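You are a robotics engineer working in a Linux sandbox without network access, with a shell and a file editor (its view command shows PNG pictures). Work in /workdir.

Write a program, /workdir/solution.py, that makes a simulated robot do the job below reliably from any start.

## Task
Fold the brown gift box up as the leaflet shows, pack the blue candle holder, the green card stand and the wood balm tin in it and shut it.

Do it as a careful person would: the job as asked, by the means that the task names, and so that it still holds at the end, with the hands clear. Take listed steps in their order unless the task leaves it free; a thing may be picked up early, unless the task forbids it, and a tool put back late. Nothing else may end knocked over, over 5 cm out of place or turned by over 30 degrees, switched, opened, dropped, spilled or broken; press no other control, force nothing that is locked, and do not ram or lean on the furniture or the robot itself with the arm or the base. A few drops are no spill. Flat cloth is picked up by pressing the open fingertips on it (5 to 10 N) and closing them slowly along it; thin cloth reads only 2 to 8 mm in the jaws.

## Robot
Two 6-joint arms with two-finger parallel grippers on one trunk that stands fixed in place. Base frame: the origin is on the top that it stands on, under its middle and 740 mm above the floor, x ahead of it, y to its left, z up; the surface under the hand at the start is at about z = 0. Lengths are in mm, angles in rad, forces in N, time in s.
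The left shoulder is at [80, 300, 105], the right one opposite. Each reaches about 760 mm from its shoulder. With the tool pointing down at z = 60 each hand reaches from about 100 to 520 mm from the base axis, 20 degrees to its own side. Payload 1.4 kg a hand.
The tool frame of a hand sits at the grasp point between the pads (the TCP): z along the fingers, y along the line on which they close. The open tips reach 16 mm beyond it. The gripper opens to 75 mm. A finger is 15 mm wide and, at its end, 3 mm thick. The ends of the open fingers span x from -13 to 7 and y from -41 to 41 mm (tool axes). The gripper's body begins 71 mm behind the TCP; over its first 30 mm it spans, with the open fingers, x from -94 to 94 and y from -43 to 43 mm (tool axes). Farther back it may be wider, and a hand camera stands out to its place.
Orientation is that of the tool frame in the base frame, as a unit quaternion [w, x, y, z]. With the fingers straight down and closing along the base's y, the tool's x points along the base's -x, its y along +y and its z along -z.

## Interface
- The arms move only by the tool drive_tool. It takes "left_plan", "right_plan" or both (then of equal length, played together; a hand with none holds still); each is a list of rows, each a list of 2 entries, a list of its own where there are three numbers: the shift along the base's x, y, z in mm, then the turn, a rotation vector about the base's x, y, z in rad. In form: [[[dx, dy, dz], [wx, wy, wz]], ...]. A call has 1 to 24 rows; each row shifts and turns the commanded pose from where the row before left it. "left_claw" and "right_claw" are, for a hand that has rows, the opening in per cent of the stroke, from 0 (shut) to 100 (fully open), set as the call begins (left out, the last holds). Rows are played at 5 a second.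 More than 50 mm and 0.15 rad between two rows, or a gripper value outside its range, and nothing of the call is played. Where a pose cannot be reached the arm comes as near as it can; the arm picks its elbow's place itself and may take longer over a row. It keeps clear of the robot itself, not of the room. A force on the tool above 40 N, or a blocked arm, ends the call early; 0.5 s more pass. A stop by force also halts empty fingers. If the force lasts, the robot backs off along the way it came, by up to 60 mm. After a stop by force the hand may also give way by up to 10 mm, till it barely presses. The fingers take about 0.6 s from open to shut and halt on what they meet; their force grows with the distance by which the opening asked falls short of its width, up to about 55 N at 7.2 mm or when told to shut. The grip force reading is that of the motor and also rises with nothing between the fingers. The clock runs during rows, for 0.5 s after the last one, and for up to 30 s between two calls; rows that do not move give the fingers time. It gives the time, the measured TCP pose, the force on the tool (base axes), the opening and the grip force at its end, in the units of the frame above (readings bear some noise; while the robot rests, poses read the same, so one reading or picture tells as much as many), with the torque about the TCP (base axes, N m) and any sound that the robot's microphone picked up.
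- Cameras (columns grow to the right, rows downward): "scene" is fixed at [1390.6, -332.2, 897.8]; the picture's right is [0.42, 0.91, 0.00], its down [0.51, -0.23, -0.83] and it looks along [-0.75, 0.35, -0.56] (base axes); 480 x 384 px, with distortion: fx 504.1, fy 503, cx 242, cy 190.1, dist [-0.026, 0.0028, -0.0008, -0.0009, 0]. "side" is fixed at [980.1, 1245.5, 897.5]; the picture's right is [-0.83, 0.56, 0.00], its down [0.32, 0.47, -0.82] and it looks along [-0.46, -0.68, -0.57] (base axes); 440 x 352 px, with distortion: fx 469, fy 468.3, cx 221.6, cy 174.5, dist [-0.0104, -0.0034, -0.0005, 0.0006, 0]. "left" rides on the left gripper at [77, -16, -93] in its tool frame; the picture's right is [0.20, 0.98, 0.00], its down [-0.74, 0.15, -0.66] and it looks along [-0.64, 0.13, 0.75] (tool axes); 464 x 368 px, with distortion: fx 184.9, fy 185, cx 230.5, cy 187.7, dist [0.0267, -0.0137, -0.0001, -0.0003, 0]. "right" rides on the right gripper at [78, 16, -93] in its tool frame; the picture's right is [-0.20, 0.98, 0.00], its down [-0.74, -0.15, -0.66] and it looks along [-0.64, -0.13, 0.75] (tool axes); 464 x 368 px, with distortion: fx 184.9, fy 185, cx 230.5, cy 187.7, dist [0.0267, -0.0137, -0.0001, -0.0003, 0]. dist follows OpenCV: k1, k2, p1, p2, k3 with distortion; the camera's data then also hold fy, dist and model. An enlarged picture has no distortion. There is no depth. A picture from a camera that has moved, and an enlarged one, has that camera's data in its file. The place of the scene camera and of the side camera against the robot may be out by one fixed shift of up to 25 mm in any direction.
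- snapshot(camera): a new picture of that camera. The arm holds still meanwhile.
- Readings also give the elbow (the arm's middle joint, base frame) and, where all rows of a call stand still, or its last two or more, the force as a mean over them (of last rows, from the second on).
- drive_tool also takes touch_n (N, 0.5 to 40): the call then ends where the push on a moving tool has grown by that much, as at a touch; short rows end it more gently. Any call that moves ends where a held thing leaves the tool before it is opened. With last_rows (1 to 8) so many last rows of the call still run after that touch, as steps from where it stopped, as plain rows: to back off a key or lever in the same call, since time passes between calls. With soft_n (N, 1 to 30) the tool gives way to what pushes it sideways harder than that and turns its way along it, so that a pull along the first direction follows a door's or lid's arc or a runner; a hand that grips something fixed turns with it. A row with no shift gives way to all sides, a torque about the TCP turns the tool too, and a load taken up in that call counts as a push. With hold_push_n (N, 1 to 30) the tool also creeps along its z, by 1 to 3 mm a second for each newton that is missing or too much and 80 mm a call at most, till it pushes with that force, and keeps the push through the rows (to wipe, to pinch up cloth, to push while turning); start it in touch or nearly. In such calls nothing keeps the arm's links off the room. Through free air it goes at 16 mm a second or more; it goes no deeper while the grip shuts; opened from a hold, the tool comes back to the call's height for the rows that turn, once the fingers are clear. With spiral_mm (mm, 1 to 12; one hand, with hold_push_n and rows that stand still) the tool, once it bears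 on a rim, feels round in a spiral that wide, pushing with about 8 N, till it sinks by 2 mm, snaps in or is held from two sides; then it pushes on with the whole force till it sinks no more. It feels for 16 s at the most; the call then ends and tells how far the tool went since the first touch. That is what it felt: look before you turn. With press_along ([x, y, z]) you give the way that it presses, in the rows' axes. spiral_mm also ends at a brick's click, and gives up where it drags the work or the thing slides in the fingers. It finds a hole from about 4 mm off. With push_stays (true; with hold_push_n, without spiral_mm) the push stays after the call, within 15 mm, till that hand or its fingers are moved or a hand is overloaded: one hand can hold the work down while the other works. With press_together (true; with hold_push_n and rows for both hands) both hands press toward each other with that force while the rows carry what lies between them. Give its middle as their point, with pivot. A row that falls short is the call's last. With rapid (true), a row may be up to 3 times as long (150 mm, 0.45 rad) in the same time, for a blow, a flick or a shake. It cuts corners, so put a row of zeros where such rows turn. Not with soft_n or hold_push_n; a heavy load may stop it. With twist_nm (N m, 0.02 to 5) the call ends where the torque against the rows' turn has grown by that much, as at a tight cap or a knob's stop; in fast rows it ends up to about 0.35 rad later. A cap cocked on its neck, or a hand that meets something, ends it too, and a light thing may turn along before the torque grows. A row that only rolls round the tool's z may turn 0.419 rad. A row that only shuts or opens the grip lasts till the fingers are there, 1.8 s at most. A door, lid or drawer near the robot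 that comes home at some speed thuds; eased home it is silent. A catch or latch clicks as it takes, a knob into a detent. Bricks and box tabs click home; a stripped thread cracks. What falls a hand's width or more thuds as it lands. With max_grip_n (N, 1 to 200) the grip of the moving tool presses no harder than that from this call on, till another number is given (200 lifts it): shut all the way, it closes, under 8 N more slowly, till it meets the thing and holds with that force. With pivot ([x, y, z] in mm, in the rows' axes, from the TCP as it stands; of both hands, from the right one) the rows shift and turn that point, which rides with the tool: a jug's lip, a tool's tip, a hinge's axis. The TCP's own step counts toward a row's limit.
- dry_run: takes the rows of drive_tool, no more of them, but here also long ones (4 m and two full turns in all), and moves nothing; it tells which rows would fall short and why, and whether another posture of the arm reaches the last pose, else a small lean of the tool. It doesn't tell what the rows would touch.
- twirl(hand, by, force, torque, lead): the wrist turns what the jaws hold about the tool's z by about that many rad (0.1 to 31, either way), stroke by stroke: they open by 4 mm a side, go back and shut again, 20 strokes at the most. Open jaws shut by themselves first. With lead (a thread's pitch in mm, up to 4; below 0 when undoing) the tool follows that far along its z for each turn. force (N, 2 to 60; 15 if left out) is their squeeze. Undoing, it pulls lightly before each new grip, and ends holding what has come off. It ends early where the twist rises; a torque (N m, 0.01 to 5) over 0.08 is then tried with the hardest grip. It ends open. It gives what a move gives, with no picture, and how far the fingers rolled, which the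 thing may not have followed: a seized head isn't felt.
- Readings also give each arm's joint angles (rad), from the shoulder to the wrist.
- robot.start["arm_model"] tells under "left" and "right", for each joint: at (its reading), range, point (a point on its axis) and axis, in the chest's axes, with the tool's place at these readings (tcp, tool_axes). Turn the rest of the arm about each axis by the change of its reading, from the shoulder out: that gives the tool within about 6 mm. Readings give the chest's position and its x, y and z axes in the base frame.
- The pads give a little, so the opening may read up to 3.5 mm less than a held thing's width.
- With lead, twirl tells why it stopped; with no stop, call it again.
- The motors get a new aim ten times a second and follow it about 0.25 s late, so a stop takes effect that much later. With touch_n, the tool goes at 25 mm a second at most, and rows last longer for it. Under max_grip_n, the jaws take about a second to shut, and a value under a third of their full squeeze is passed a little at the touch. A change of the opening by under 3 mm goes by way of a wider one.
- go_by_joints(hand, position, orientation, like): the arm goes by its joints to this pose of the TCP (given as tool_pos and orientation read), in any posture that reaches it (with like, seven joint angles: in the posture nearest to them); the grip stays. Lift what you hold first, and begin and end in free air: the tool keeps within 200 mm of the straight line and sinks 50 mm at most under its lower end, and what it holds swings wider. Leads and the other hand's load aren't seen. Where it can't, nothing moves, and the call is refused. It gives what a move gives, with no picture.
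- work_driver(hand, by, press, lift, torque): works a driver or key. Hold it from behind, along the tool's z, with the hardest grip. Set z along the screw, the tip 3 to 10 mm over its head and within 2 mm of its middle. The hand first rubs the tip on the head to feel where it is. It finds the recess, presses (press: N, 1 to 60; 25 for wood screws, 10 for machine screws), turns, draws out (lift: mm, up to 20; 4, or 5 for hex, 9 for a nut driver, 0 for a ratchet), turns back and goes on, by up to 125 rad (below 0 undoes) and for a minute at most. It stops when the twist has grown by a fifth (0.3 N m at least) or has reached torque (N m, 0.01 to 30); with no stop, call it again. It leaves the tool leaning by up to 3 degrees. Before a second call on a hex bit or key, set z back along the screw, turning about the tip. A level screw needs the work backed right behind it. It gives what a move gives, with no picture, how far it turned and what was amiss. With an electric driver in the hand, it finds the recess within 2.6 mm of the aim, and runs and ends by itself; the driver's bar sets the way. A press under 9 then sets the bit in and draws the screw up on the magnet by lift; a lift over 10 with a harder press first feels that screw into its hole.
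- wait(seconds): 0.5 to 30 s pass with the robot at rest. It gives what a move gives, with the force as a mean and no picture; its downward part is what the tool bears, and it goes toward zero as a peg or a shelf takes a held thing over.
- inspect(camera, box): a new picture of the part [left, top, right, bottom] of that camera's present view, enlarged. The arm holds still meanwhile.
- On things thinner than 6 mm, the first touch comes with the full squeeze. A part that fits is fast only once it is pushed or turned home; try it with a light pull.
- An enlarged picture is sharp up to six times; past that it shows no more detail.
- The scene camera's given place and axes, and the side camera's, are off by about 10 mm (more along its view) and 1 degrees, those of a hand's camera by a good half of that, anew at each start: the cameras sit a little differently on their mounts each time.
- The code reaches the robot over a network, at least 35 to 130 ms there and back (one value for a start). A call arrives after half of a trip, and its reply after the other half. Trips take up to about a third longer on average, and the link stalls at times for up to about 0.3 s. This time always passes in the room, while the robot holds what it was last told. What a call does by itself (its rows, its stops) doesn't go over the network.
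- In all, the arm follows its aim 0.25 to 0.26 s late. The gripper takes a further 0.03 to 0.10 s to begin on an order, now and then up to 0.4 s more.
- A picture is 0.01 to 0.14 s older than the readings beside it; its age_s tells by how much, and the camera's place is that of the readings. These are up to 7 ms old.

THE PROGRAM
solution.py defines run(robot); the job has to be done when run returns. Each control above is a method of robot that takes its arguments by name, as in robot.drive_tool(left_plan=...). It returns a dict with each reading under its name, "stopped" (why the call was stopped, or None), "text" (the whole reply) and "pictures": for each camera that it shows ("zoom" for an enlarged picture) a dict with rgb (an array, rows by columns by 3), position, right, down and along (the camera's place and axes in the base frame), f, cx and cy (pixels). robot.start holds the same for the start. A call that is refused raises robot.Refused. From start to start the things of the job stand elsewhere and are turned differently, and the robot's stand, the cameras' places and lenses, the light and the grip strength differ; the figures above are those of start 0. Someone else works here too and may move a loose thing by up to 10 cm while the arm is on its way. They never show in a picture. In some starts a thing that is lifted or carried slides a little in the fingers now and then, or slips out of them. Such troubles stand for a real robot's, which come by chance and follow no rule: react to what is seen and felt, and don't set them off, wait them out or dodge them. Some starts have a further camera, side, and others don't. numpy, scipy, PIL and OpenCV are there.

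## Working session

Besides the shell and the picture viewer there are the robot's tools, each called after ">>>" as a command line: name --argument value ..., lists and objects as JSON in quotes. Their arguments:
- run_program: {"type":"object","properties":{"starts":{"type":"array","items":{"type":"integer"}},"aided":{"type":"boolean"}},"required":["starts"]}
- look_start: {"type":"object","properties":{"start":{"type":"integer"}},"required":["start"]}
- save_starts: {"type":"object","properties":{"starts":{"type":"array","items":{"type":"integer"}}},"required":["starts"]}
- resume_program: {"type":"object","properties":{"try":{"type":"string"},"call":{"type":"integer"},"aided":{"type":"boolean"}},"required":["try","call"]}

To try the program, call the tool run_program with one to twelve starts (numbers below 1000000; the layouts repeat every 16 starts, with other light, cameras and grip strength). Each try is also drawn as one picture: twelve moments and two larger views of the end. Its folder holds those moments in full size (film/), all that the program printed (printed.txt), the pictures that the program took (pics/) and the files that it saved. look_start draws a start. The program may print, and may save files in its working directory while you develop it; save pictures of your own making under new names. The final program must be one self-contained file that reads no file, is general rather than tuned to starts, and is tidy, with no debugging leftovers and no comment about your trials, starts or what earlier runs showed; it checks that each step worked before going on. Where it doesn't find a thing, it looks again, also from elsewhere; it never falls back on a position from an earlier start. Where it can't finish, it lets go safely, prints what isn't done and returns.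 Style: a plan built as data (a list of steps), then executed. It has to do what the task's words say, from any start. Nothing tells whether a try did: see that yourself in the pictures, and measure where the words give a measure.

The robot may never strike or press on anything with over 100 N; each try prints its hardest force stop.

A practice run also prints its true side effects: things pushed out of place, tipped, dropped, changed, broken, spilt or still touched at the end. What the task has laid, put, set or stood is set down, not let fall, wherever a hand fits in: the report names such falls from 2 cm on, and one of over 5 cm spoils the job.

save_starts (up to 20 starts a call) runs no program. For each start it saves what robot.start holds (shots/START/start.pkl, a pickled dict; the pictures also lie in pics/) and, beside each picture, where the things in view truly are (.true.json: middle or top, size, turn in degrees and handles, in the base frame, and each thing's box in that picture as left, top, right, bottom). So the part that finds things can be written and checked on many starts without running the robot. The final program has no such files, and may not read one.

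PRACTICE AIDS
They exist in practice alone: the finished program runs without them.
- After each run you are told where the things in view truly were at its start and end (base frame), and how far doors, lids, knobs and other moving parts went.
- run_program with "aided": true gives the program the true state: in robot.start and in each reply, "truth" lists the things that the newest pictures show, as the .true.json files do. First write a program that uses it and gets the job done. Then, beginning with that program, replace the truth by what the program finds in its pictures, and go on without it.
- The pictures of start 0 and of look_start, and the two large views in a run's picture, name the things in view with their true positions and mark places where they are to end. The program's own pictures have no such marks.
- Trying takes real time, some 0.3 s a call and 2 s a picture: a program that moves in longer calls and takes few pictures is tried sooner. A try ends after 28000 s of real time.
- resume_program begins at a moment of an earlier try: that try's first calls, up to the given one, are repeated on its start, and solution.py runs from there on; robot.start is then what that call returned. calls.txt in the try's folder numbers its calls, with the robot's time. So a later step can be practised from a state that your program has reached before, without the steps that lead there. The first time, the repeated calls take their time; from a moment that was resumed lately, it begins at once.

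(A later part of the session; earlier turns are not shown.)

View /workdir/pics/m0.png

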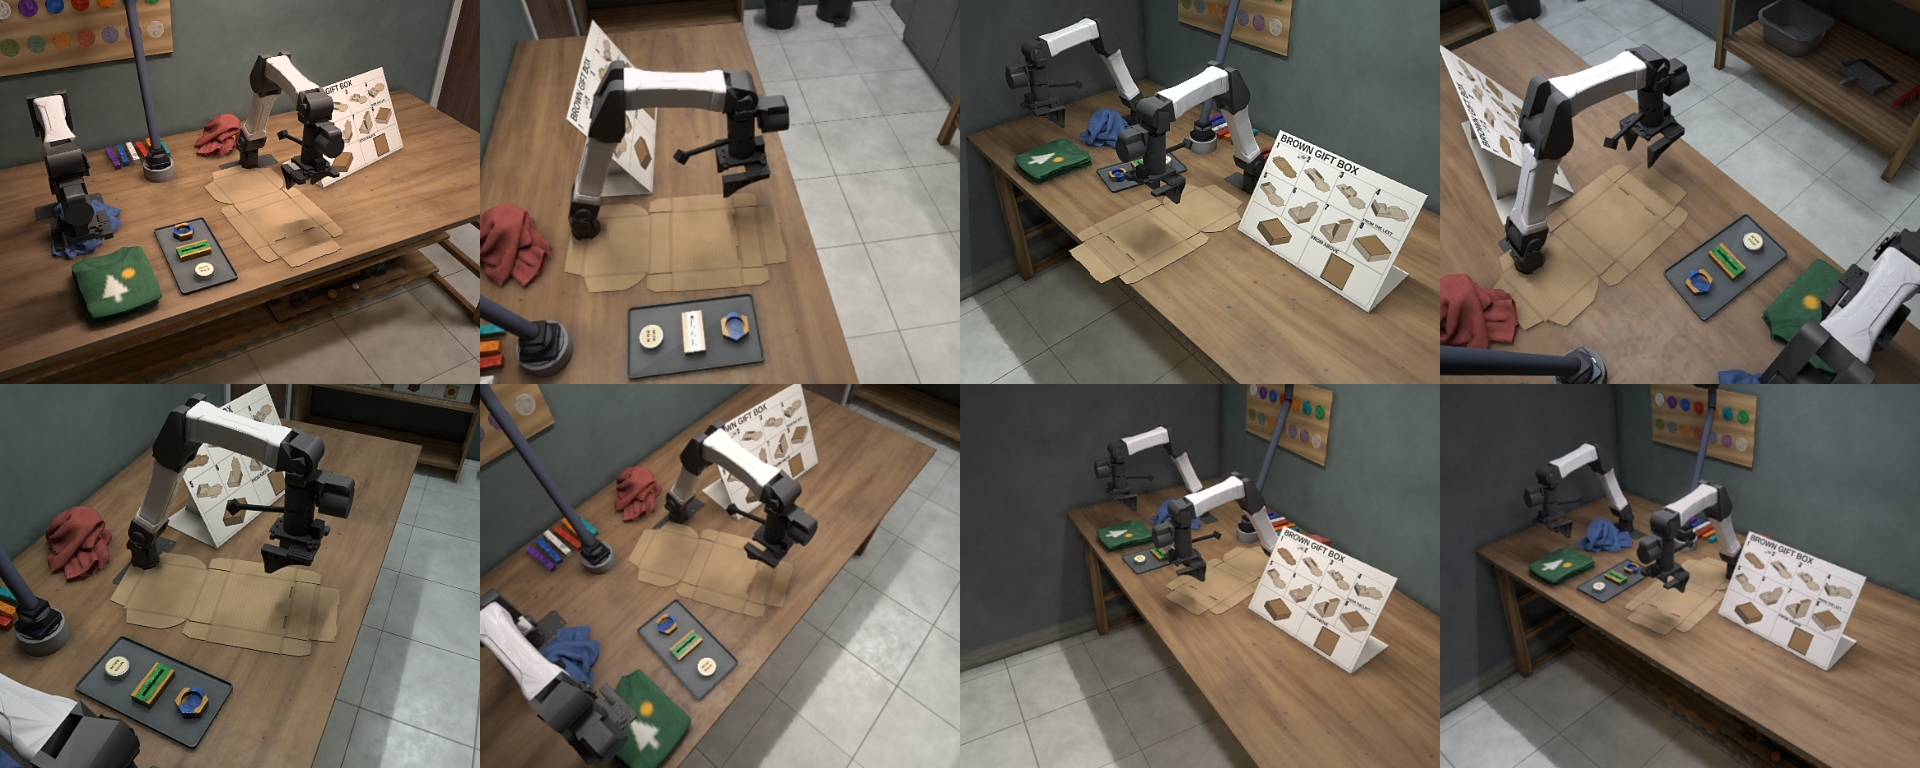

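View /workdir/pics/m1.png

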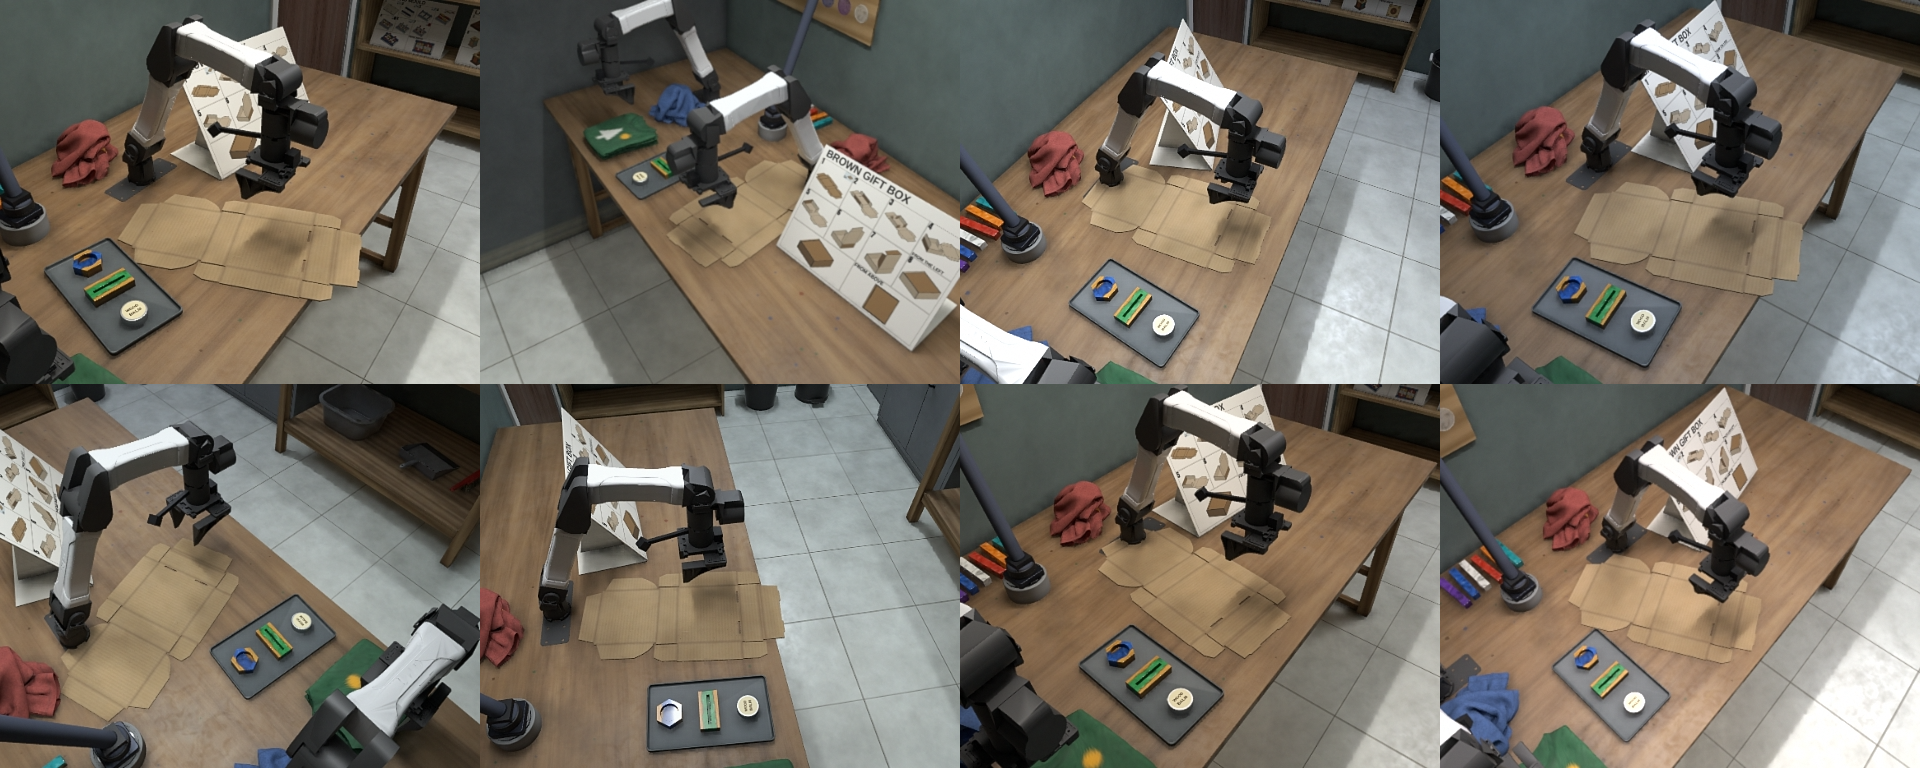

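>>> run_program --starts '[2]' --aided true

```text
start 2: the program ran to its end; ended at 1 s after 12 calls; force stops 0; side effects: none; picture: runs/002_start2/film.png
truly, at the start (base frame, mm): brown gift box middle [465.0, 265.0, 2.0], turned 89.0 degrees; blue candle holder middle [344.0, -30.0, 14.0], turned -102.0 degrees; brown gift box inside top [463.0, 265.0, 3.0], turned 89.0 degrees; green card stand middle [261.0, -12.0, 14.0], turned -102.0 degrees; wood balm tin middle [178.0, 6.0, 14.0], turned -102.0 degrees; folded green t-shirt middle [455.0, -245.0, 31.0], turned 91.0 degrees; folded green t-shirt middle [445.0, -249.0, 10.0], turned 89.0 degrees; brown gift box back wall middle [359.0, 268.0, 2.0], turned to -0.0 degrees (shut 90.0, open 0.0); brown gift box right back ear middle [362.0, 379.0, 2.0], turned to 0.0 degrees (shut 90.0, open 0.0); brown gift box right side middle [467.0, 376.0, 2.0], turned to 0.0 degrees (shut 90.0, open 0.0); brown gift box lid middle [258.0, 270.0, 2.0], turned to 0.0 degrees (shut 90.0, open 0.0); brown gift box left back ear middle [357.0, 157.0, 2.0], turned to 0.0 degrees (shut 90.0, open 0.0); brown gift box left side middle [462.0, 154.0, 2.0], turned to 0.0 degrees (shut 90.0, open 0.0); brown gift box right lid wing middle [257.0, 371.0, 2.0], turned to 0.0 degrees (shut 90.0, open 0.0); blue t-shirt middle [208.0, -283.0, 31.0], its own corners (two of the hem, then the upper outer ends) [[285.0, -276.0, 1.0], [213.0, -286.0, 1.0], [157.0, -182.0, 1.0], [262.0, -358.0, 1.0]], the middle of its top edge [123.0, -259.0, 5.0], 20% lying open; brown gift box front wall middle [571.0, 263.0, 2.0], turned to -0.0 degrees (shut 90.0, open 0.0)
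truly, at the end (base frame, mm): brown gift box middle [465.0, 265.0, 2.0], turned 89.0 degrees; blue candle holder middle [344.0, -30.0, 14.0], turned -102.0 degrees; brown gift box inside top [463.0, 265.0, 3.0], turned 89.0 degrees; green card stand middle [261.0, -12.0, 14.0], turned -102.0 degrees; wood balm tin middle [178.0, 6.0, 14.0], turned -102.0 degrees; folded green t-shirt middle [455.0, -245.0, 31.0], turned 91.0 degrees; folded green t-shirt middle [445.0, -249.0, 10.0], turned 89.0 degrees; brown gift box back wall middle [359.0, 268.0, 2.0], turned to -0.0 degrees (shut 90.0, open 0.0); brown gift box right back ear middle [362.0, 379.0, 2.0], turned to 0.0 degrees (shut 90.0, open 0.0); brown gift box right side middle [467.0, 376.0, 2.0], turned to 0.0 degrees (shut 90.0, open 0.0); brown gift box lid middle [258.0, 270.0, 2.0], turned to 0.0 degrees (shut 90.0, open 0.0); brown gift box left back ear middle [357.0, 157.0, 2.0], turned to 0.0 degrees (shut 90.0, open 0.0); brown gift box left side middle [462.0, 154.0, 2.0], turned to 0.0 degrees (shut 90.0, open 0.0); brown gift box right lid wing middle [257.0, 371.0, 2.0], turned to 0.0 degrees (shut 90.0, open 0.0); blue t-shirt middle [208.0, -283.0, 31.0], its own corners (two of the hem, then the upper outer ends) [[285.0, -276.0, 1.0], [213.0, -286.0, 1.0], [157.0, -182.0, 1.0], [262.0, -358.0, 1.0]], the middle of its top edge [123.0, -259.0, 5.0], 20% lying open; brown gift box front wall middle [571.0, 263.0, 2.0], turned to -0.0 degrees (shut 90.0, open 0.0)
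truly, parts that move: brown gift box back wall turns from 90 (shut) to 0 (open) degrees: -0 at the start, -0 to -0 on the way, -0 at the end; brown gift box right back ear turns from 90 (shut) to 0 (open) degrees: 0 at the start, 0 to 0 on the way, 0 at the end; brown gift box right side turns from 90 (shut) to 0 (open) degrees: 0 at the start, 0 to 0 on the way, 0 at the end; brown gift box lid turns from 90 (shut) to 0 (open) degrees: 0 at the start, 0 to 0 on the way, 0 at the end; brown gift box left back ear turns from 90 (shut) to 0 (open) degrees: 0 at the start, 0 to 0 on the way, 0 at the end; brown gift box left side turns from 90 (shut) to 0 (open) degrees: 0 at the start, 0 to 0 on the way, 0 at the end; brown gift box right lid wing turns from 90 (shut) to 0 (open) degrees: 0 at the start, 0 to 0 on the way, 0 at the end; brown gift box front wall turns from 90 (shut) to 0 (open) degrees: -0 at the start, -0 to -0 on the way, -0 at the end
: -102.0, "tilt": 0, "foot_top_z": [4.0, 23.0]}, {"name": "folded green t-shirt", "centre": [455.0, -245.0, 31.0], "size": [189.0, 229.0, 21.0], "yaw": 91.0, "tilt": 0, "foot_top_z": [21.0, 42.0]}, {"name": "folded green t-shirt", "centre": [445.0, -249.0, 10.0], "size": [189.0, 229.0, 21.0], "yaw": 89.0, "tilt": 0, "foot_top_z": [-2.0, 22.0]}, {"name": "brown gift box back wall", "centre": [359.0, 268.0, 2.0], "moves": "turns", "axis": [0.02, 1.0, 0.0], "pivot": [383.0, 267.0, 2.0], "now": -0.0, "shut_open": [90.0, 0.0]}, {"name": "brown gift box right back ear", "centre": [362.0, 379.0, 2.0], "handles": [[341.0, 375.0, 2.0]], "moves": "turns", "axis": [0.02, 1.0, 0.0], "pivot": [389.0, 379.0, 2.0], "now": 0.0, "shut_open": [90.0, 0.0]}, {"name": "brown gift box right side", "centre": [467.0, 376.0, 2.0], "moves": "turns",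 "axis": [1.0, -0.02, 0.0], "pivot": [467.0, 352.0, 2.0], "now": 0.0, "shut_open": [90.0, 0.0]}, {"name": "brown gift box lid", "centre": [258.0, 270.0, 2.0], "moves": "turns", "axis": [0.02, 1.0, 0.0], "pivot": [334.0, 268.0, 2.0], "now": 0.0, "shut_open": [90.0, 0.0]}, {"name": "brown gift box left back ear", "centre": [357.0, 157.0, 2.0], "handles": [[336.0, 167.0, 2.0]], "moves": "turns", "axis": [0.02, 1.0, 0.0], "pivot": [384.0, 155.0, 2.0], "now": 0.0, "shut_open": [90.0, 0.0]}, {"name": "brown gift box left side", "centre": [462.0, 154.0, 2.0], "moves": "turns", "axis": [-1.0, 0.02, 0.0], "pivot": [463.0, 179.0, 2.0], "now": 0.0, "shut_open": [90.0, 0.0]}, {"name": "brown gift box right lid wing", "centre": [257.0, 371.0, 2.0], "handles": [[246.0, 385.0, 2.0]], "moves": "turns", "axis": [1.0, -0.02, 0.0], "pivot": [259.0, 352.0, 2.0], "now": 0.0, "shut_open": [90.0, 0.0]}, {"name": "blue t-shirt", "centre": [208.0, -283.0, 31.0], "corners": [[308.0, -333.0, 4.0], [157.0, -164.0, 10.0], [108.0, -237.0, 2.0], [278.0, -379.0, 7.0]], "top_z": 109.0, "own_corners": [[285.0, -276.0, 1.0], [213.0, -286.0, 1.0], [157.0, -182.0, 1.0], [262.0, -358.0, 1.0]], "lies_open": 0.2, "neck": [123.0, -259.0, 5.0]}, {"name": "brown gift box front wall", "centre": [571.0, 263.0, 2.0], "moves": "turns", "axis": [-0.02, -1.0, 0.0], "pivot": [546.0, 264.0, 2.0], "now": -0.0, "shut_open": [90.0, 0.0]}]
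{'position': array([1091.9, 1160. ,  889.5]), 'right': array([-0.7333,  0.6799,  0.    ]), 'down': array([ 0.3705,  0.3997, -0.8384]), 'along': array([-0.57  , -0.6149, -0.545 ]), 'f': 1270.3, 'cx': 358.6, 'cy': 84.3, 'age_s': 0.058, 'rgb': (384, 480, 3)}
```

```bash
cd /workdir; ls -R runs/002_start2; python3 -c "
from PIL import Image
import glob
fs=sorted(glob.glob('runs/002_start2/pics/*zoom*.png'))
print(fs)
ims=[Image.open(f) for f in fs]
W=Image.new('RGB',(480*4,384*3))
for i,m in enumerate(ims): W.paste(m,((i%4)*480,(i//4)*384))
W.save('pics/m0.png')
"
```

```text
runs/002_start2:
calls.txt
film
film.png
pics
printed.txt
solution.py

runs/002_start2/film:
00_0s.png
01_0s.png
02_0s.png
03_0s.png
04_0s.png
05_0s.png
06_1s.png
07_1s.png
08_1s.png
09_1s.png
10_1s.png
11_1s.png

runs/002_start2/pics:
000_left.json
000_left.png
000_right.json
000_right.png
000_scene.json
000_scene.png
000_side.json
000_side.png
001_zoom.json
001_zoom.png
002_zoom.json
002_zoom.png
003_zoom.json
003_zoom.png
004_zoom.json
004_zoom.png
005_zoom.json
005_zoom.png
006_zoom.json
006_zoom.png
007_zoom.json
007_zoom.png
008_zoom.json
008_zoom.png
009_zoom.json
009_zoom.png
010_zoom.json
010_zoom.png
011_zoom.json
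011_zoom.png
012_zoom.json
012_zoom.png
['runs/002_start2/pics/001_zoom.png', 'runs/002_start2/pics/002_zoom.png', 'runs/002_start2/pics/003_zoom.png', 'runs/002_start2/pics/004_zoom.png', 'runs/002_start2/pics/005_zoom.png', 'runs/002_start2/pics/006_zoom.png', 'runs/002_start2/pics/007_zoom.png', 'runs/002_start2/pics/008_zoom.png', 'runs/002_start2/pics/009_zoom.png', 'runs/002_start2/pics/010_zoom.png', 'runs/002_start2/pics/011_zoom.png', 'runs/002_start2/pics/012_zoom.png']
```

View /workdir/pics/m0.png

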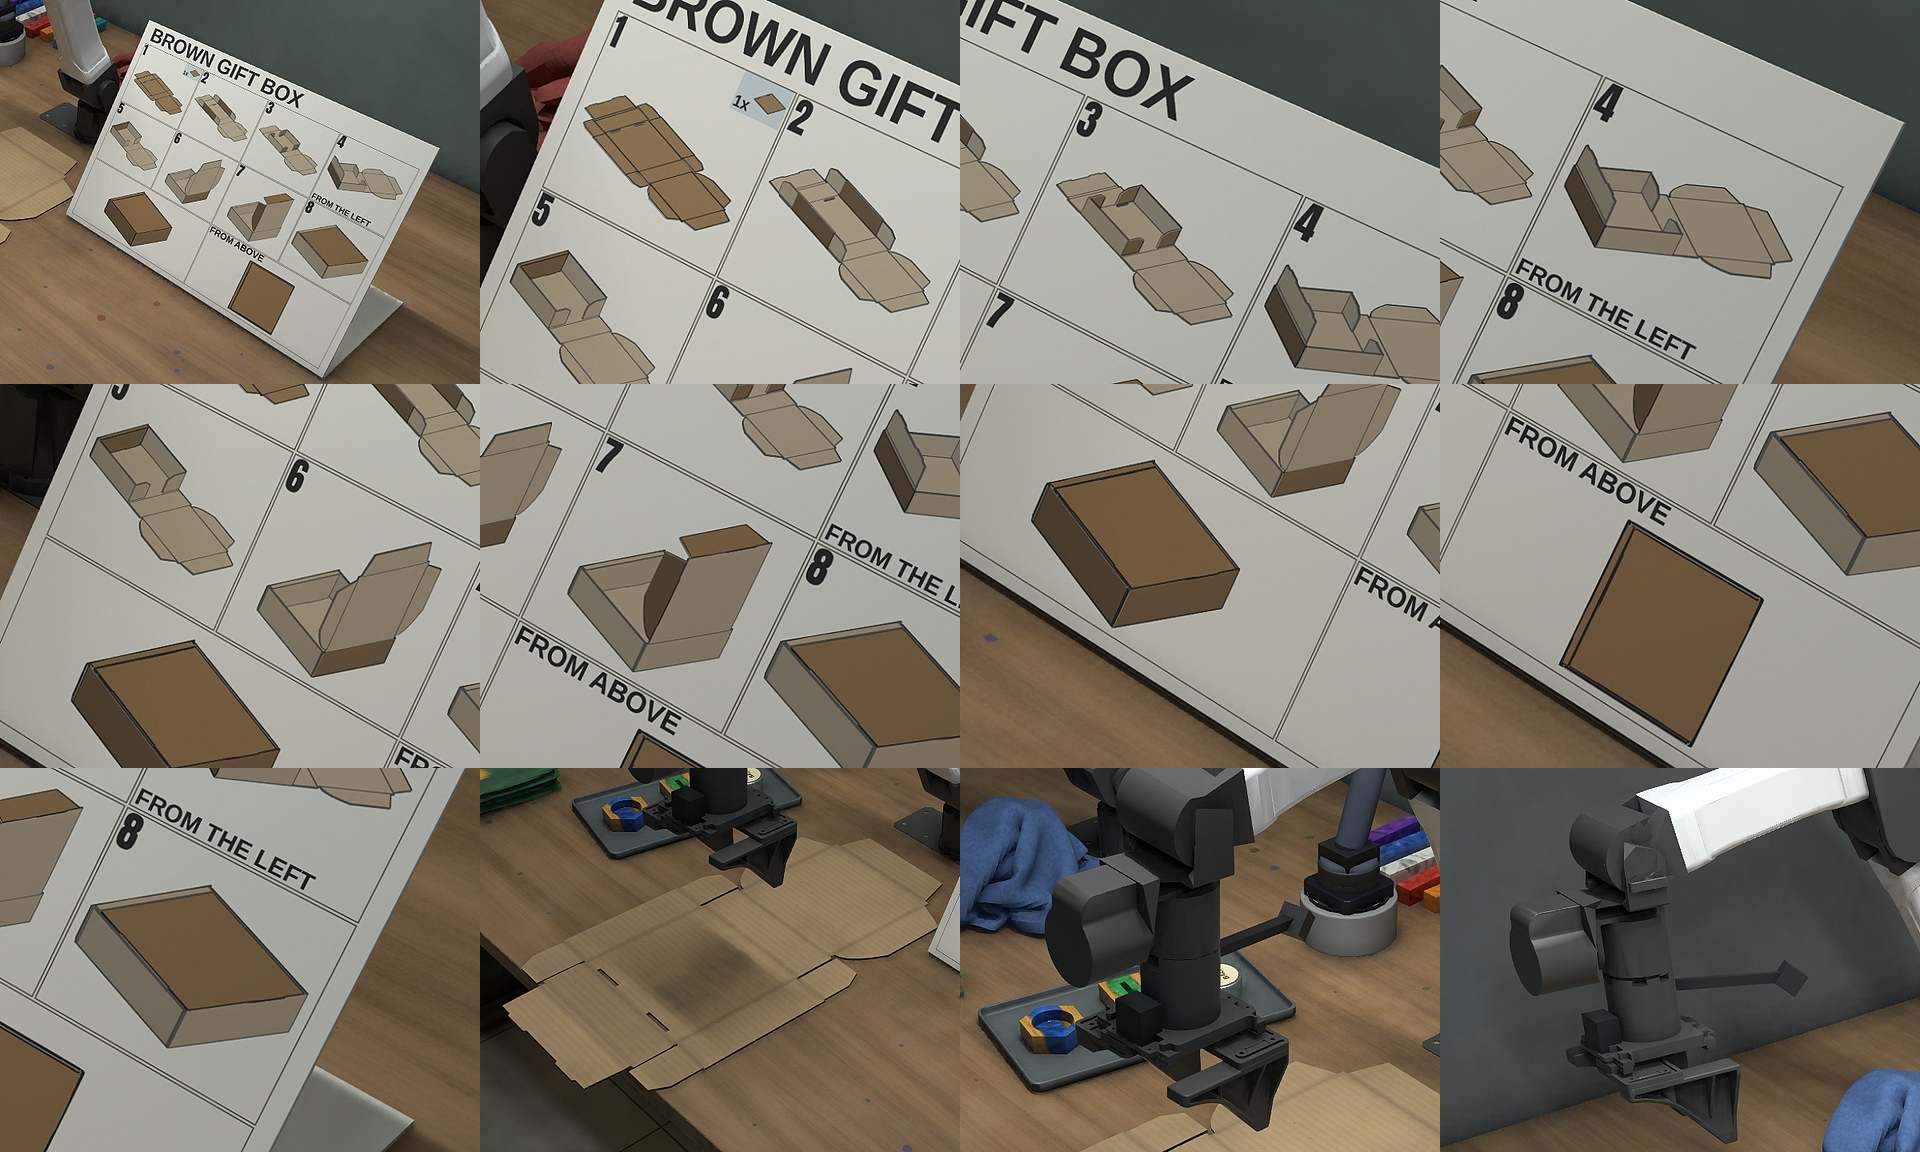

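```bash
cd /workdir
python3 - <<'E'
import json,glob,numpy as np,collections
acc=collections.defaultdict(list)
for s in range(16):
    th={}
    for f in glob.glob(f'shots/{s}/pics/*.true.json'):
        for t in json.load(open(f))['things']: th[t['name']]=t
    b=th['brown gift box']; a=np.radians(b['yaw']-90); c=np.array(b['centre'][:2])
    R=np.array([[np.cos(a),np.sin(a)],[-np.sin(a),np.cos(a)]])
    for n,t in th.items():
        if 'moves' in t:
            acc[n].append(np.r_[R@(np.array(t['pivot'][:2])-c),R@(np.array(t['centre'][:2])-c),R@(np.array(t.get('handles',[t['centre']])[0][:2])-c)])
for n,v in acc.items(): print(n,len(v),np.mean(v,0).round(1))
import pickle
for s in range(20):
    d=pickle.load(open(f'shots/{s}/start.pkl','rb'))
    p=d['pictures']
    print(s,p['scene']['position'],p['scene']['f'],p['side']['position'],p['left']['f'],d['left_tool_pos'],p['left']['position'],d['chest position'])
E
cat > solution.py <<'E'
import numpy as np, json, os, pickle, time
from scipy.spatial.transform import Rotation as Ro
def run(robot):
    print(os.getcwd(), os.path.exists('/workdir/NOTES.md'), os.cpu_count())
    log=[]
    t=time.time()
    r=robot.drive_tool(left_plan=[[[0,0,25],[0,0,0]]]*5)
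    print(time.time()-t, r.keys(), r['pictures'].keys())
    log.append(r)
    for x in (95,160,230):
        for y in (180,225):
            log.append(robot.inspect(camera='scene', box=[x,y,x+80,y+64]))
    print(time.time()-t)
    log.append(robot.inspect(camera='scene', box=[165,280,300,380]))
    log.append(robot.wait(seconds=0.5))
    print(log[-1].keys())
    log.append(robot.dry_run(left_plan=[[[300,0,25],[0,0,0]]]))
    print(log[-1]['text'])
    pickle.dump(log,open('log.pkl','wb'))
E
```

```text
brown gift box right side 16 [ -0.   86.4   0.  111.2   0.  111.2]
brown gift box front wall 16 [8.150e+01 0.000e+00 1.064e+02 1.000e-01 1.064e+02 1.000e-01]
brown gift box right front ear 15 [ 78.3 111.6 107.3 111.  130.2 106.8]
brown gift box wall top 13 [ 1.306e+02 -1.000e-01  1.342e+02  0.000e+00  1.342e+02  0.000e+00]
brown gift box back wall 16 [-8.170e+01  1.000e-01 -1.062e+02  0.000e+00 -1.062e+02  0.000e+00]
brown gift box right back ear 8 [ -78.5  111.8 -105.6  110.9 -126.7  106.8]
brown gift box inner wall 12 [137.4   0.  161.5  -0.2 177.7  -0.2]
brown gift box left side 16 [-1.000e-01 -8.640e+01 -1.000e-01 -1.113e+02 -1.000e-01 -1.113e+02]
brown gift box lid 3 [-1.309e+02 -1.000e-01 -2.071e+02 -6.000e-01 -2.071e+02 -6.000e-01]
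brown gift box left back ear 3 [ -78.4 -111.7 -105.7 -111.3 -126.8 -101.2]
brown gift box right lid wing 4 [-207.7   81.8 -210.4  100.7 -221.8  114.7]
brown gift box left front ear 9 [  78.1 -111.7  107.1 -111.1  130.1 -101.4]
0 [1390.6 -332.2  897.8] 504.1 [ 980.1 1245.5  897.5] 184.9 [396.9, 297.4, 132.5] [319.2 281.1 226.5] [-0.0, 0.0, 105.1]
1 [ 325.9 -406.7  890.9] 451.6 [623.5 958.1 705.4] 184.9 [397.9, 297.1, 132.3] [320.8 282.5 225.9] [-0.2, -0.0, 105.0]
2 [1091.9 1160.   889.5] 504.1 [ 286.9 -339.8  968.6] 184.9 [396.8, 297.3, 134.6] [319.  282.1 228.3] [0.2, 0.1, 105.0]
3 [  10.7 -264.8  920.9] 427.7 [737.  801.9 816.6] 184.9 [399.4, 297.1, 131.8] [321.7 281.8 223.6] [0.0, -0.1, 104.9]
4 [ 631.1 -442.3  781.6] 484.7 [1072.6 1050.5 1472.7] 184.9 [398.6, 297.1, 137.9] [321.7 281.1 231.1] [-0.1, 0.1, 105.2]
5 [ 726.3 -217.4  958.4] 361.8 [1865.9 1395.1 1343.2] 184.9 [398.7, 296.9, 129.2] [321.5 281.5 222.3] [-0.0, 0.0, 105.0]
6 [1048.  1577.3 1022.5] 504.1 [ 890.5 -417.8  654.1] 184.9 [399.5, 296.9, 114.9] [321.9 280.4 208. ] [0.2, -0.1, 105.0]
7 [1430.2 1223.3 1042.5] 504.1 [  89.9 -338.9  898. ] 184.9 [399.2, 297.7, 137.4] [321.1 282.6 230.2] [0.1, -0.0, 104.9]
8 [ 855.6 -446.9  724.2] 504.1 [1043.8 1134.9  920.8] 184.9 [399.2, 297.3, 123.4] [322.4 281.2 216.7] [0.1, -0.0, 105.0]
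9 [ 933.4 1139.3  994. ] 504.1 [ 836.  -381.1  778.8] 184.9 [399.0, 297.2, 120.6] [321.1 280.2 213.5] [-0.1, 0.1, 105.0]
10 [ 657.1 -367.5  885.1] 424.6 [558.1 914.7 882.9] 184.9 [399.0, 297.4, 121.6] [320.9 280.7 214.5] [-0.0, -0.1, 105.0]
11 [ 795.9 -348.1  857.9] 482.2 [1090.1 1256.  1382.3] 184.9 [399.4, 297.5, 123.4] [319.5 281.7 215.3] [0.1, -0.1, 104.9]
12 [  30.1 -312.3  893.8] 427.2 [1298.9  931.5 1380.1] 184.9 [398.9, 296.7, 128.7] [320.3 281.4 222.1] [0.1, -0.1, 105.0]
13 [ 403. -405.  928.] 435.2 [ 918.8 1282.4 1494.2] 184.9 [398.6, 297.6, 123.5] [321.6 281.3 216.8] [-0.0, -0.1, 105.0]
14 [ 819.2 -383.6  789.1] 472.0 [ 860.1  993.7 1143. ] 184.9 [398.4, 297.4, 134.3] [320.  280.9 227.7] [0.2, 0.1, 105.2]
15 [ 739.1 -198.6  981.4] 429.9 [ 900.7 1279.7 1474. ] 184.9 [397.9, 297.2, 132.0] [320.8 281.2 225.6] [-0.1, -0.0, 105.0]
16 [1076.7 -191.7  776.5] 504.1 [1394.9 -399.  1470.7] 184.9 [396.7, 297.4, 132.4] [320.4 282.1 226.4] [0.2, 0.1, 105.1]
17 [ 798.3 -391.8 1221.1] 504.1 [  29.8 -291.4  923.1] 184.9 [397.9, 296.9, 132.0] [319.9 280.9 225.8] [0.0, 0.1, 104.9]
18 [ 880.1 1633.9 1115. ] 504.1 [965.  877.2 711.2] 184.9 [397.1, 297.3, 134.2] [318.9 281.8 228. ] [0.1, 0.1, 105.0]
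19 [  88.1 -405.2  841.7] 407.5 [ 991.7  881.8 1087.8] 184.9 [399.0, 297.2, 131.8] [321.3 280.3 225. ] [0.0, -0.0, 104.8]
```

>>> run_program --starts '[13]' --aided true

```text
start 13: the program ran to its end; ended at 3 s after 10 calls; force stops 0; side effects: none; picture: runs/003_start13/film.png
truly, at the start (base frame, mm): brown gift box middle [448.0, 233.0, 2.0], turned 83.0 degrees; blue candle holder middle [328.0, -23.0, 14.0], turned 86.0 degrees; brown gift box inside top [446.0, 233.0, 3.0], turned 83.0 degrees; green card stand middle [413.0, -29.0, 14.0], turned 86.0 degrees; wood balm tin middle [498.0, -34.0, 14.0], turned 86.0 degrees; folded green t-shirt middle [455.0, -245.0, 31.0], turned 91.0 degrees; folded green t-shirt middle [445.0, -249.0, 10.0], turned 89.0 degrees; brown gift box right back ear middle [356.0, 355.0, 2.0], turned to 0.0 degrees (shut 90.0, open 0.0); brown gift box back wall middle [342.0, 245.0, 2.0], turned to -0.0 degrees (shut 90.0, open 0.0); brown gift box right side middle [461.0, 343.0, 2.0], turned to 0.0 degrees (shut 90.0, open 0.0); brown gift box right lid wing middle [251.0, 357.0, 2.0], turned to 0.0 degrees (shut 90.0, open 0.0); brown gift box lid middle [242.0, 256.0, 2.0], turned to 0.0 degrees (shut 90.0, open 0.0); brown gift box right front ear middle [567.0, 330.0, 2.0], turned to -0.0 degrees (shut 90.0, open 0.0); brown gift box front wall middle [554.0, 220.0, 2.0], turned to -0.0 degrees (shut 90.0, open 0.0); brown gift box left back ear middle [330.0, 134.0, 2.0], turned to 0.0 degrees (shut 90.0, open 0.0); brown gift box left side middle [435.0, 122.0, 2.0], turned to 0.0 degrees (shut 90.0, open 0.0)
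truly, at the end (base frame, mm): brown gift box middle [448.0, 233.0, 2.0], turned 83.0 degrees; blue candle holder middle [328.0, -23.0, 14.0], turned 86.0 degrees; brown gift box inside top [446.0, 233.0, 3.0], turned 83.0 degrees; green card stand middle [413.0, -29.0, 14.0], turned 86.0 degrees; wood balm tin middle [498.0, -34.0, 14.0], turned 86.0 degrees; folded green t-shirt middle [455.0, -245.0, 31.0], turned 91.0 degrees; folded green t-shirt middle [445.0, -249.0, 10.0], turned 89.0 degrees; brown gift box right back ear middle [356.0, 355.0, 2.0], turned to 0.0 degrees (shut 90.0, open 0.0); brown gift box back wall middle [342.0, 245.0, 2.0], turned to -0.0 degrees (shut 90.0, open 0.0); brown gift box right side middle [461.0, 343.0, 2.0], turned to 0.0 degrees (shut 90.0, open 0.0); blue t-shirt middle [208.0, -283.0, 31.0], its own corners (two of the hem, then the upper outer ends) [[285.0, -276.0, 1.0], [213.0, -286.0, 1.0], [157.0, -182.0, 1.0], [262.0, -358.0, 1.0]], the middle of its top edge [123.0, -259.0, 5.0], 20% lying open; brown gift box right lid wing middle [251.0, 357.0, 2.0], turned to 0.0 degrees (shut 90.0, open 0.0); brown gift box lid middle [242.0, 256.0, 2.0], turned to 0.0 degrees (shut 90.0, open 0.0); brown gift box right front ear middle [567.0, 330.0, 2.0], turned to -0.0 degrees (shut 90.0, open 0.0); brown gift box front wall middle [554.0, 220.0, 2.0], turned to -0.0 degrees (shut 90.0, open 0.0); brown gift box left back ear middle [330.0, 134.0, 2.0], turned to 0.0 degrees (shut 90.0, open 0.0)
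truly, parts that move: brown gift box right back ear turns from 90 (shut) to 0 (open) degrees: 0 at the start, 0 to 0 on the way, 0 at the end; brown gift box back wall turns from 90 (shut) to 0 (open) degrees: -0 at the start, -0 to -0 on the way, -0 at the end; brown gift box right side turns from 90 (shut) to 0 (open) degrees: 0 at the start, 0 to 0 on the way, 0 at the end; brown gift box right lid wing turns from 90 (shut) to 0 (open) degrees: 0 at the start, 0 to 0 on the way, 0 at the end; brown gift box lid turns from 90 (shut) to 0 (open) degrees: 0 at the start, 0 to 0 on the way, 0 at the end; brown gift box right front ear turns from 90 (shut) to 0 (open) degrees: -0 at the start, -0 to -0 on the way, -0 at the end; brown gift box front wall turns from 90 (shut) to 0 (open) degrees: -0 at the start, -0 to -0 on the way, -0 at the end; brown gift box left back ear turns from 90 (shut) to 0 (open) degrees: 0 at the start, 0 to 0 on the way, 0 at the end
/workdir/runs/003_start13 True 2
0.7304196357727051 dict_keys(['stopped', 'text', 't', 'left_tool_pos', 'left_orientation', 'left_contact_force', 'left_wrist_torque', 'left_opening', 'left_gripper_force', 'left_joint angles', 'left_elbow', 'left hand out of reach, approached as far as the arm can', 'right_tool_pos', 'right_orientation', 'right_contact_force', 'right_wrist_torque', 'right_opening', 'right_gripper_force', 'right_joint angles', 'right_elbow', "left joints allow a turn about the tool's z of", 'chest position', 'chest axes', 'truth', 'pictures']) dict_keys([])
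3.434163808822632
dict_keys(['stopped', 'text', 't', 'left_tool_pos', 'left_orientation', 'left_contact_force', 'left_mean force', 'left_wrist_torque', 'left_opening', 'left_gripper_force', 'left_joint angles', 'left_elbow', 'right_tool_pos', 'right_orientation', 'right_contact_force', 'right_mean force', 'right_wrist_torque', 'right_opening', 'right_gripper_force', 'right_joint angles', 'right_elbow', 'chest position', 'chest axes', 'truth', 'pictures'])
left hand would fall short: row 1 (row 1: joint 4 at its end (1 is at the shoulder); short by 297.0 mm and 0.0 rad; no clear posture reaches the last pose from here)
```

```bash
cd /workdir; cat > rect.py <<'E'
import pickle,numpy as np,cv2
log=pickle.load(open('runs/003_start13/log.pkl','rb'))
print(log[0]['text'])
for r in log[1:8]: print([t['name'].replace('brown gift box','') for t in r['truth']])
th={}
for r in log[1:8]:
    for t in r['truth']: th[t['name']]=t
for n,t in th.items():
    if 'moves' in t: print(t)
W=np.zeros((384*2,480*4,3),np.uint8)
for i,r in enumerate(log[1:8]):
    W[(i%2)*384:(i%2+1)*384,(i//2)*480:(i//2+1)*480]=r['pictures']['zoom']['rgb']
cv2.imwrite('pics/m0.png',W[...,::-1])
E
python3 rect.py
```

```text
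t: 1.0
left_tool_pos: [398.8, 297.0, 154.6]
left_orientation: [0.005, -0.001, 1.0, -0.003]
left_contact_force: [-0.5, 0.7, -0.5]
left_wrist_torque: [0.0, -0.02, -0.03]
left_opening: 75.0
left_gripper_force: 0.0
left_joint angles: [0.005, 0.443, 0.0, 1.161, 1.525, 1.566, 0.007]
left_elbow: [193.6, 296.3, 343.0]
left hand out of reach, approached as far as the arm can: row 2 (row 2: joint 4 at its end (1 is at the shoulder); short by 18.0 mm and 0.0 rad)
right_tool_pos: [399.6, -297.5, 131.0]
right_orientation: [0.004, 0.002, 1.0, 0.003]
right_contact_force: [0.1, 0.0, 1.0]
right_wrist_torque: [-0.01, 0.01, 0.01]
right_opening: 75.0
right_gripper_force: 0.1
right_joint angles: [0.005, 0.433, 0.0, 1.271, 1.429, 1.566, 0.009]
right_elbow: [191.2, -297.0, 345.8]
left joints allow a turn about the tool's z of: [2.094, -2.094]
chest position: [-0.0, -0.1, 105.0]
chest axes: [[1.0, 0.0, 0.0], [0.0, 1.0, 0.0], [0.0, 0.0, 1.0]]
['', 'blue candle holder', ' inside', 'green card stand', 'wood balm tin', 'folded green t-shirt', 'folded green t-shirt', ' right back ear', ' back wall', ' right side', 'blue t-shirt', ' right lid wing', ' lid', ' right front ear', ' front wall', ' left back ear']
['', 'blue candle holder', ' inside', 'green card stand', 'wood balm tin', 'folded green t-shirt', 'folded green t-shirt', ' right back ear', ' back wall', ' right side', 'blue t-shirt', ' right lid wing', ' lid', ' right front ear', ' front wall', ' left back ear']
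['', 'blue candle holder', ' inside', 'green card stand', 'wood balm tin', 'folded green t-shirt', 'folded green t-shirt', ' right back ear', ' back wall', ' right side', 'blue t-shirt', ' right lid wing', ' lid', ' right front ear', ' front wall', ' left back ear']
['', 'blue candle holder', ' inside', 'green card stand', 'wood balm tin', 'folded green t-shirt', 'folded green t-shirt', ' right back ear', ' back wall', ' right side', 'blue t-shirt', ' right lid wing', ' lid', ' right front ear', ' front wall', ' left back ear']
['', 'blue candle holder', ' inside', 'green card stand', 'wood balm tin', 'folded green t-shirt', 'folded green t-shirt', ' right back ear', ' back wall', ' right side', 'blue t-shirt', ' right lid wing', ' lid', ' right front ear', ' front wall', ' left back ear']
['', 'blue candle holder', ' inside', 'green card stand', 'wood balm tin', 'folded green t-shirt', 'folded green t-shirt', ' right back ear', ' back wall', ' right side', 'blue t-shirt', ' right lid wing', ' lid', ' right front ear', ' front wall', ' left back ear']
['', 'blue candle holder', ' inside', 'green card stand', 'wood balm tin', 'folded green t-shirt', 'folded green t-shirt', ' right back ear', ' back wall', ' right side', 'blue t-shirt', ' right lid wing', ' lid', ' right front ear', ' front wall', ' left back ear']
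{'name': 'brown gift box right back ear', 'centre': [356.0, 355.0, 2.0], 'handles': [[334.0, 353.0, 2.0]], 'moves': 'turns', 'axis': [0.12, 0.99, 0.0], 'pivot': [383.0, 353.0, 2.0], 'now': 0.0, 'shut_open': [90.0, 0.0]}
{'name': 'brown gift box back wall', 'centre': [342.0, 245.0, 2.0], 'moves': 'turns', 'axis': [0.12, 0.99, 0.0], 'pivot': [367.0, 242.0, 2.0], 'now': -0.0, 'shut_open': [90.0, 0.0]}
{'name': 'brown gift box right side', 'centre': [461.0, 343.0, 2.0], 'moves': 'turns', 'axis': [0.99, -0.12, 0.0], 'pivot': [458.0, 318.0, 2.0], 'now': 0.0, 'shut_open': [90.0, 0.0]}
{'name': 'brown gift box right lid wing', 'centre': [251.0, 357.0, 2.0], 'handles': [[241.0, 372.0, 2.0]], 'moves': 'turns', 'axis': [0.99, -0.12, 0.0], 'pivot': [251.0, 338.0, 2.0], 'now': 0.0, 'shut_open': [90.0, 0.0]}
{'name': 'brown gift box lid', 'centre': [242.0, 256.0, 2.0], 'moves': 'turns', 'axis': [0.12, 0.99, 0.0], 'pivot': [318.0, 248.0, 2.0], 'now': 0.0, 'shut_open': [90.0, 0.0]}
{'name': 'brown gift box right front ear', 'centre': [567.0, 330.0, 2.0], 'handles': [[590.0, 323.0, 2.0]], 'moves': 'turns', 'axis': [-0.12, -0.99, 0.0], 'pivot': [539.0, 334.0, 2.0], 'now': -0.0, 'shut_open': [90.0, 0.0]}
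{'name': 'brown gift box front wall', 'centre': [554.0, 220.0, 2.0], 'moves': 'turns', 'axis': [-0.12, -0.99, 0.0], 'pivot': [529.0, 223.0, 2.0], 'now': -0.0, 'shut_open': [90.0, 0.0]}
{'name': 'brown gift box left back ear', 'centre': [330.0, 134.0, 2.0], 'handles': [[310.0, 147.0, 2.0]], 'moves': 'turns', 'axis': [0.12, 0.99, 0.0], 'pivot': [357.0, 131.0, 2.0], 'now': 0.0, 'shut_open': [90.0, 0.0]}
```

View /workdir/pics/m0.png

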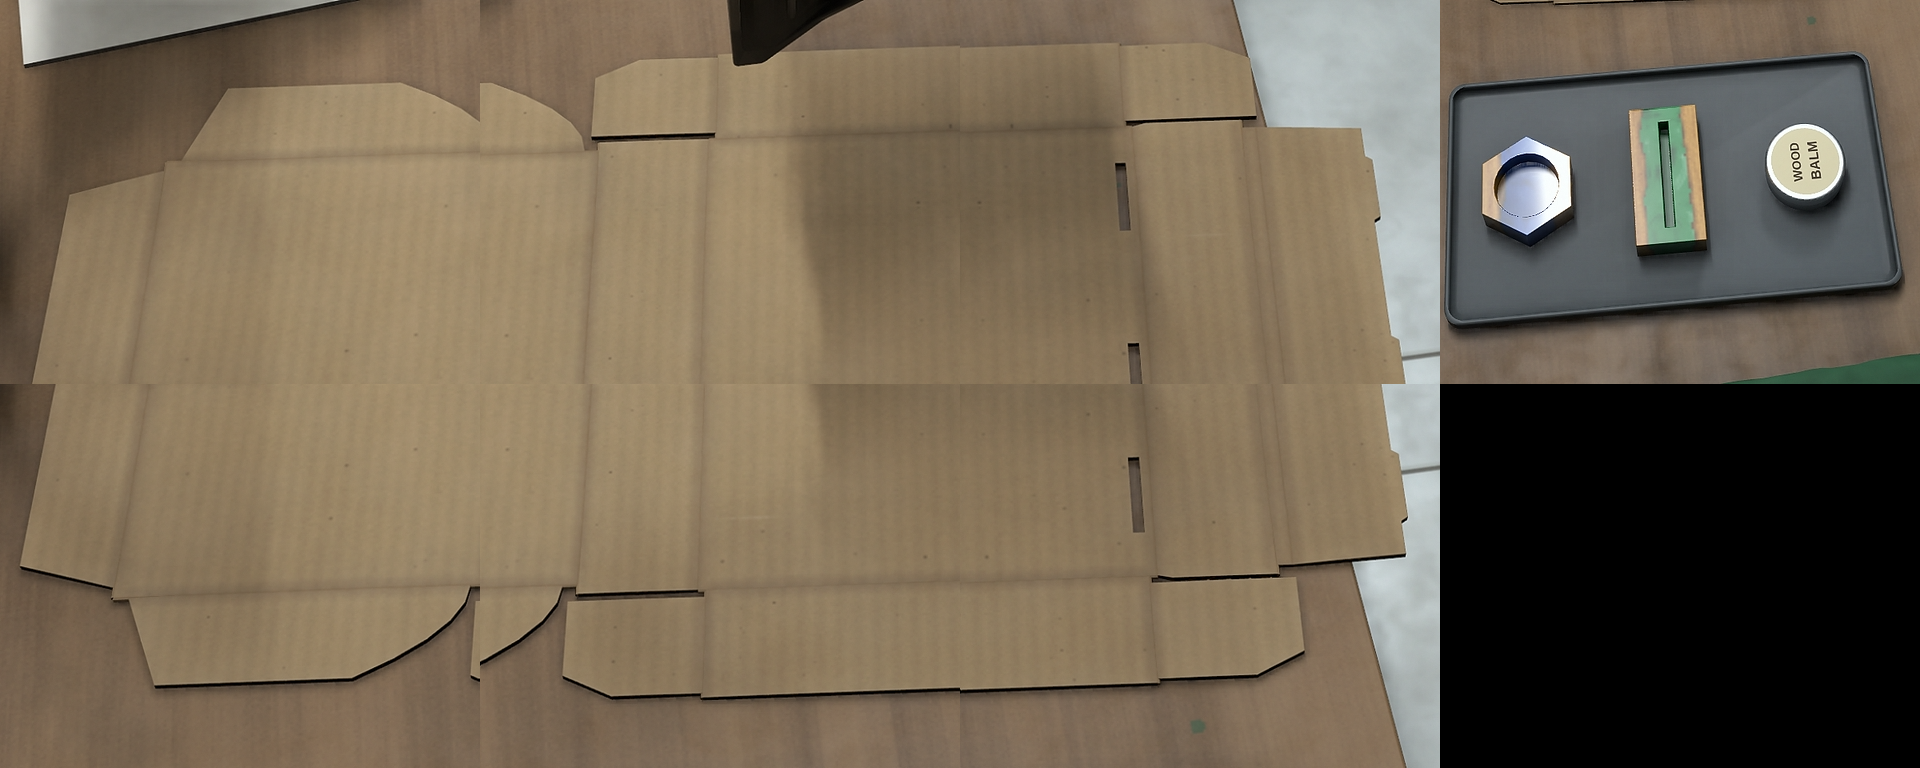

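```bash
cd /workdir; cat > rect.py <<'E'
import pickle,numpy as np,cv2
log=pickle.load(open('runs/003_start13/log.pkl','rb'))
c=np.array([448,232.6]);a=np.radians(-6.7)
S=3.4
U,V=np.meshgrid(np.arange(-350,210,1/S),np.arange(160,-160,-1/S))
P=np.stack([c[0]+U*np.cos(a)-V*np.sin(a),c[1]+U*np.sin(a)+V*np.cos(a),U*0+3],-1)
out=np.zeros(U.shape+(3,),np.uint8)
for r in log[1:7]:
    p=r['pictures']['zoom'];d=P-p['position'];z=d@p['along']
    x=(p['cx']+p['f']*(d@p['right'])/z).astype('f4');y=(p['cy']+p['f']*(d@p['down'])/z).astype('f4')
    m=(x>1)&(x<478)&(y>1)&(y<382)
    out[m]=cv2.remap(p['rgb'],x,y,cv2.INTER_CUBIC)[m]
cv2.imwrite('pics/m0.png',out[...,::-1])
E
python3 rect.py
```

```text
(no output)
```

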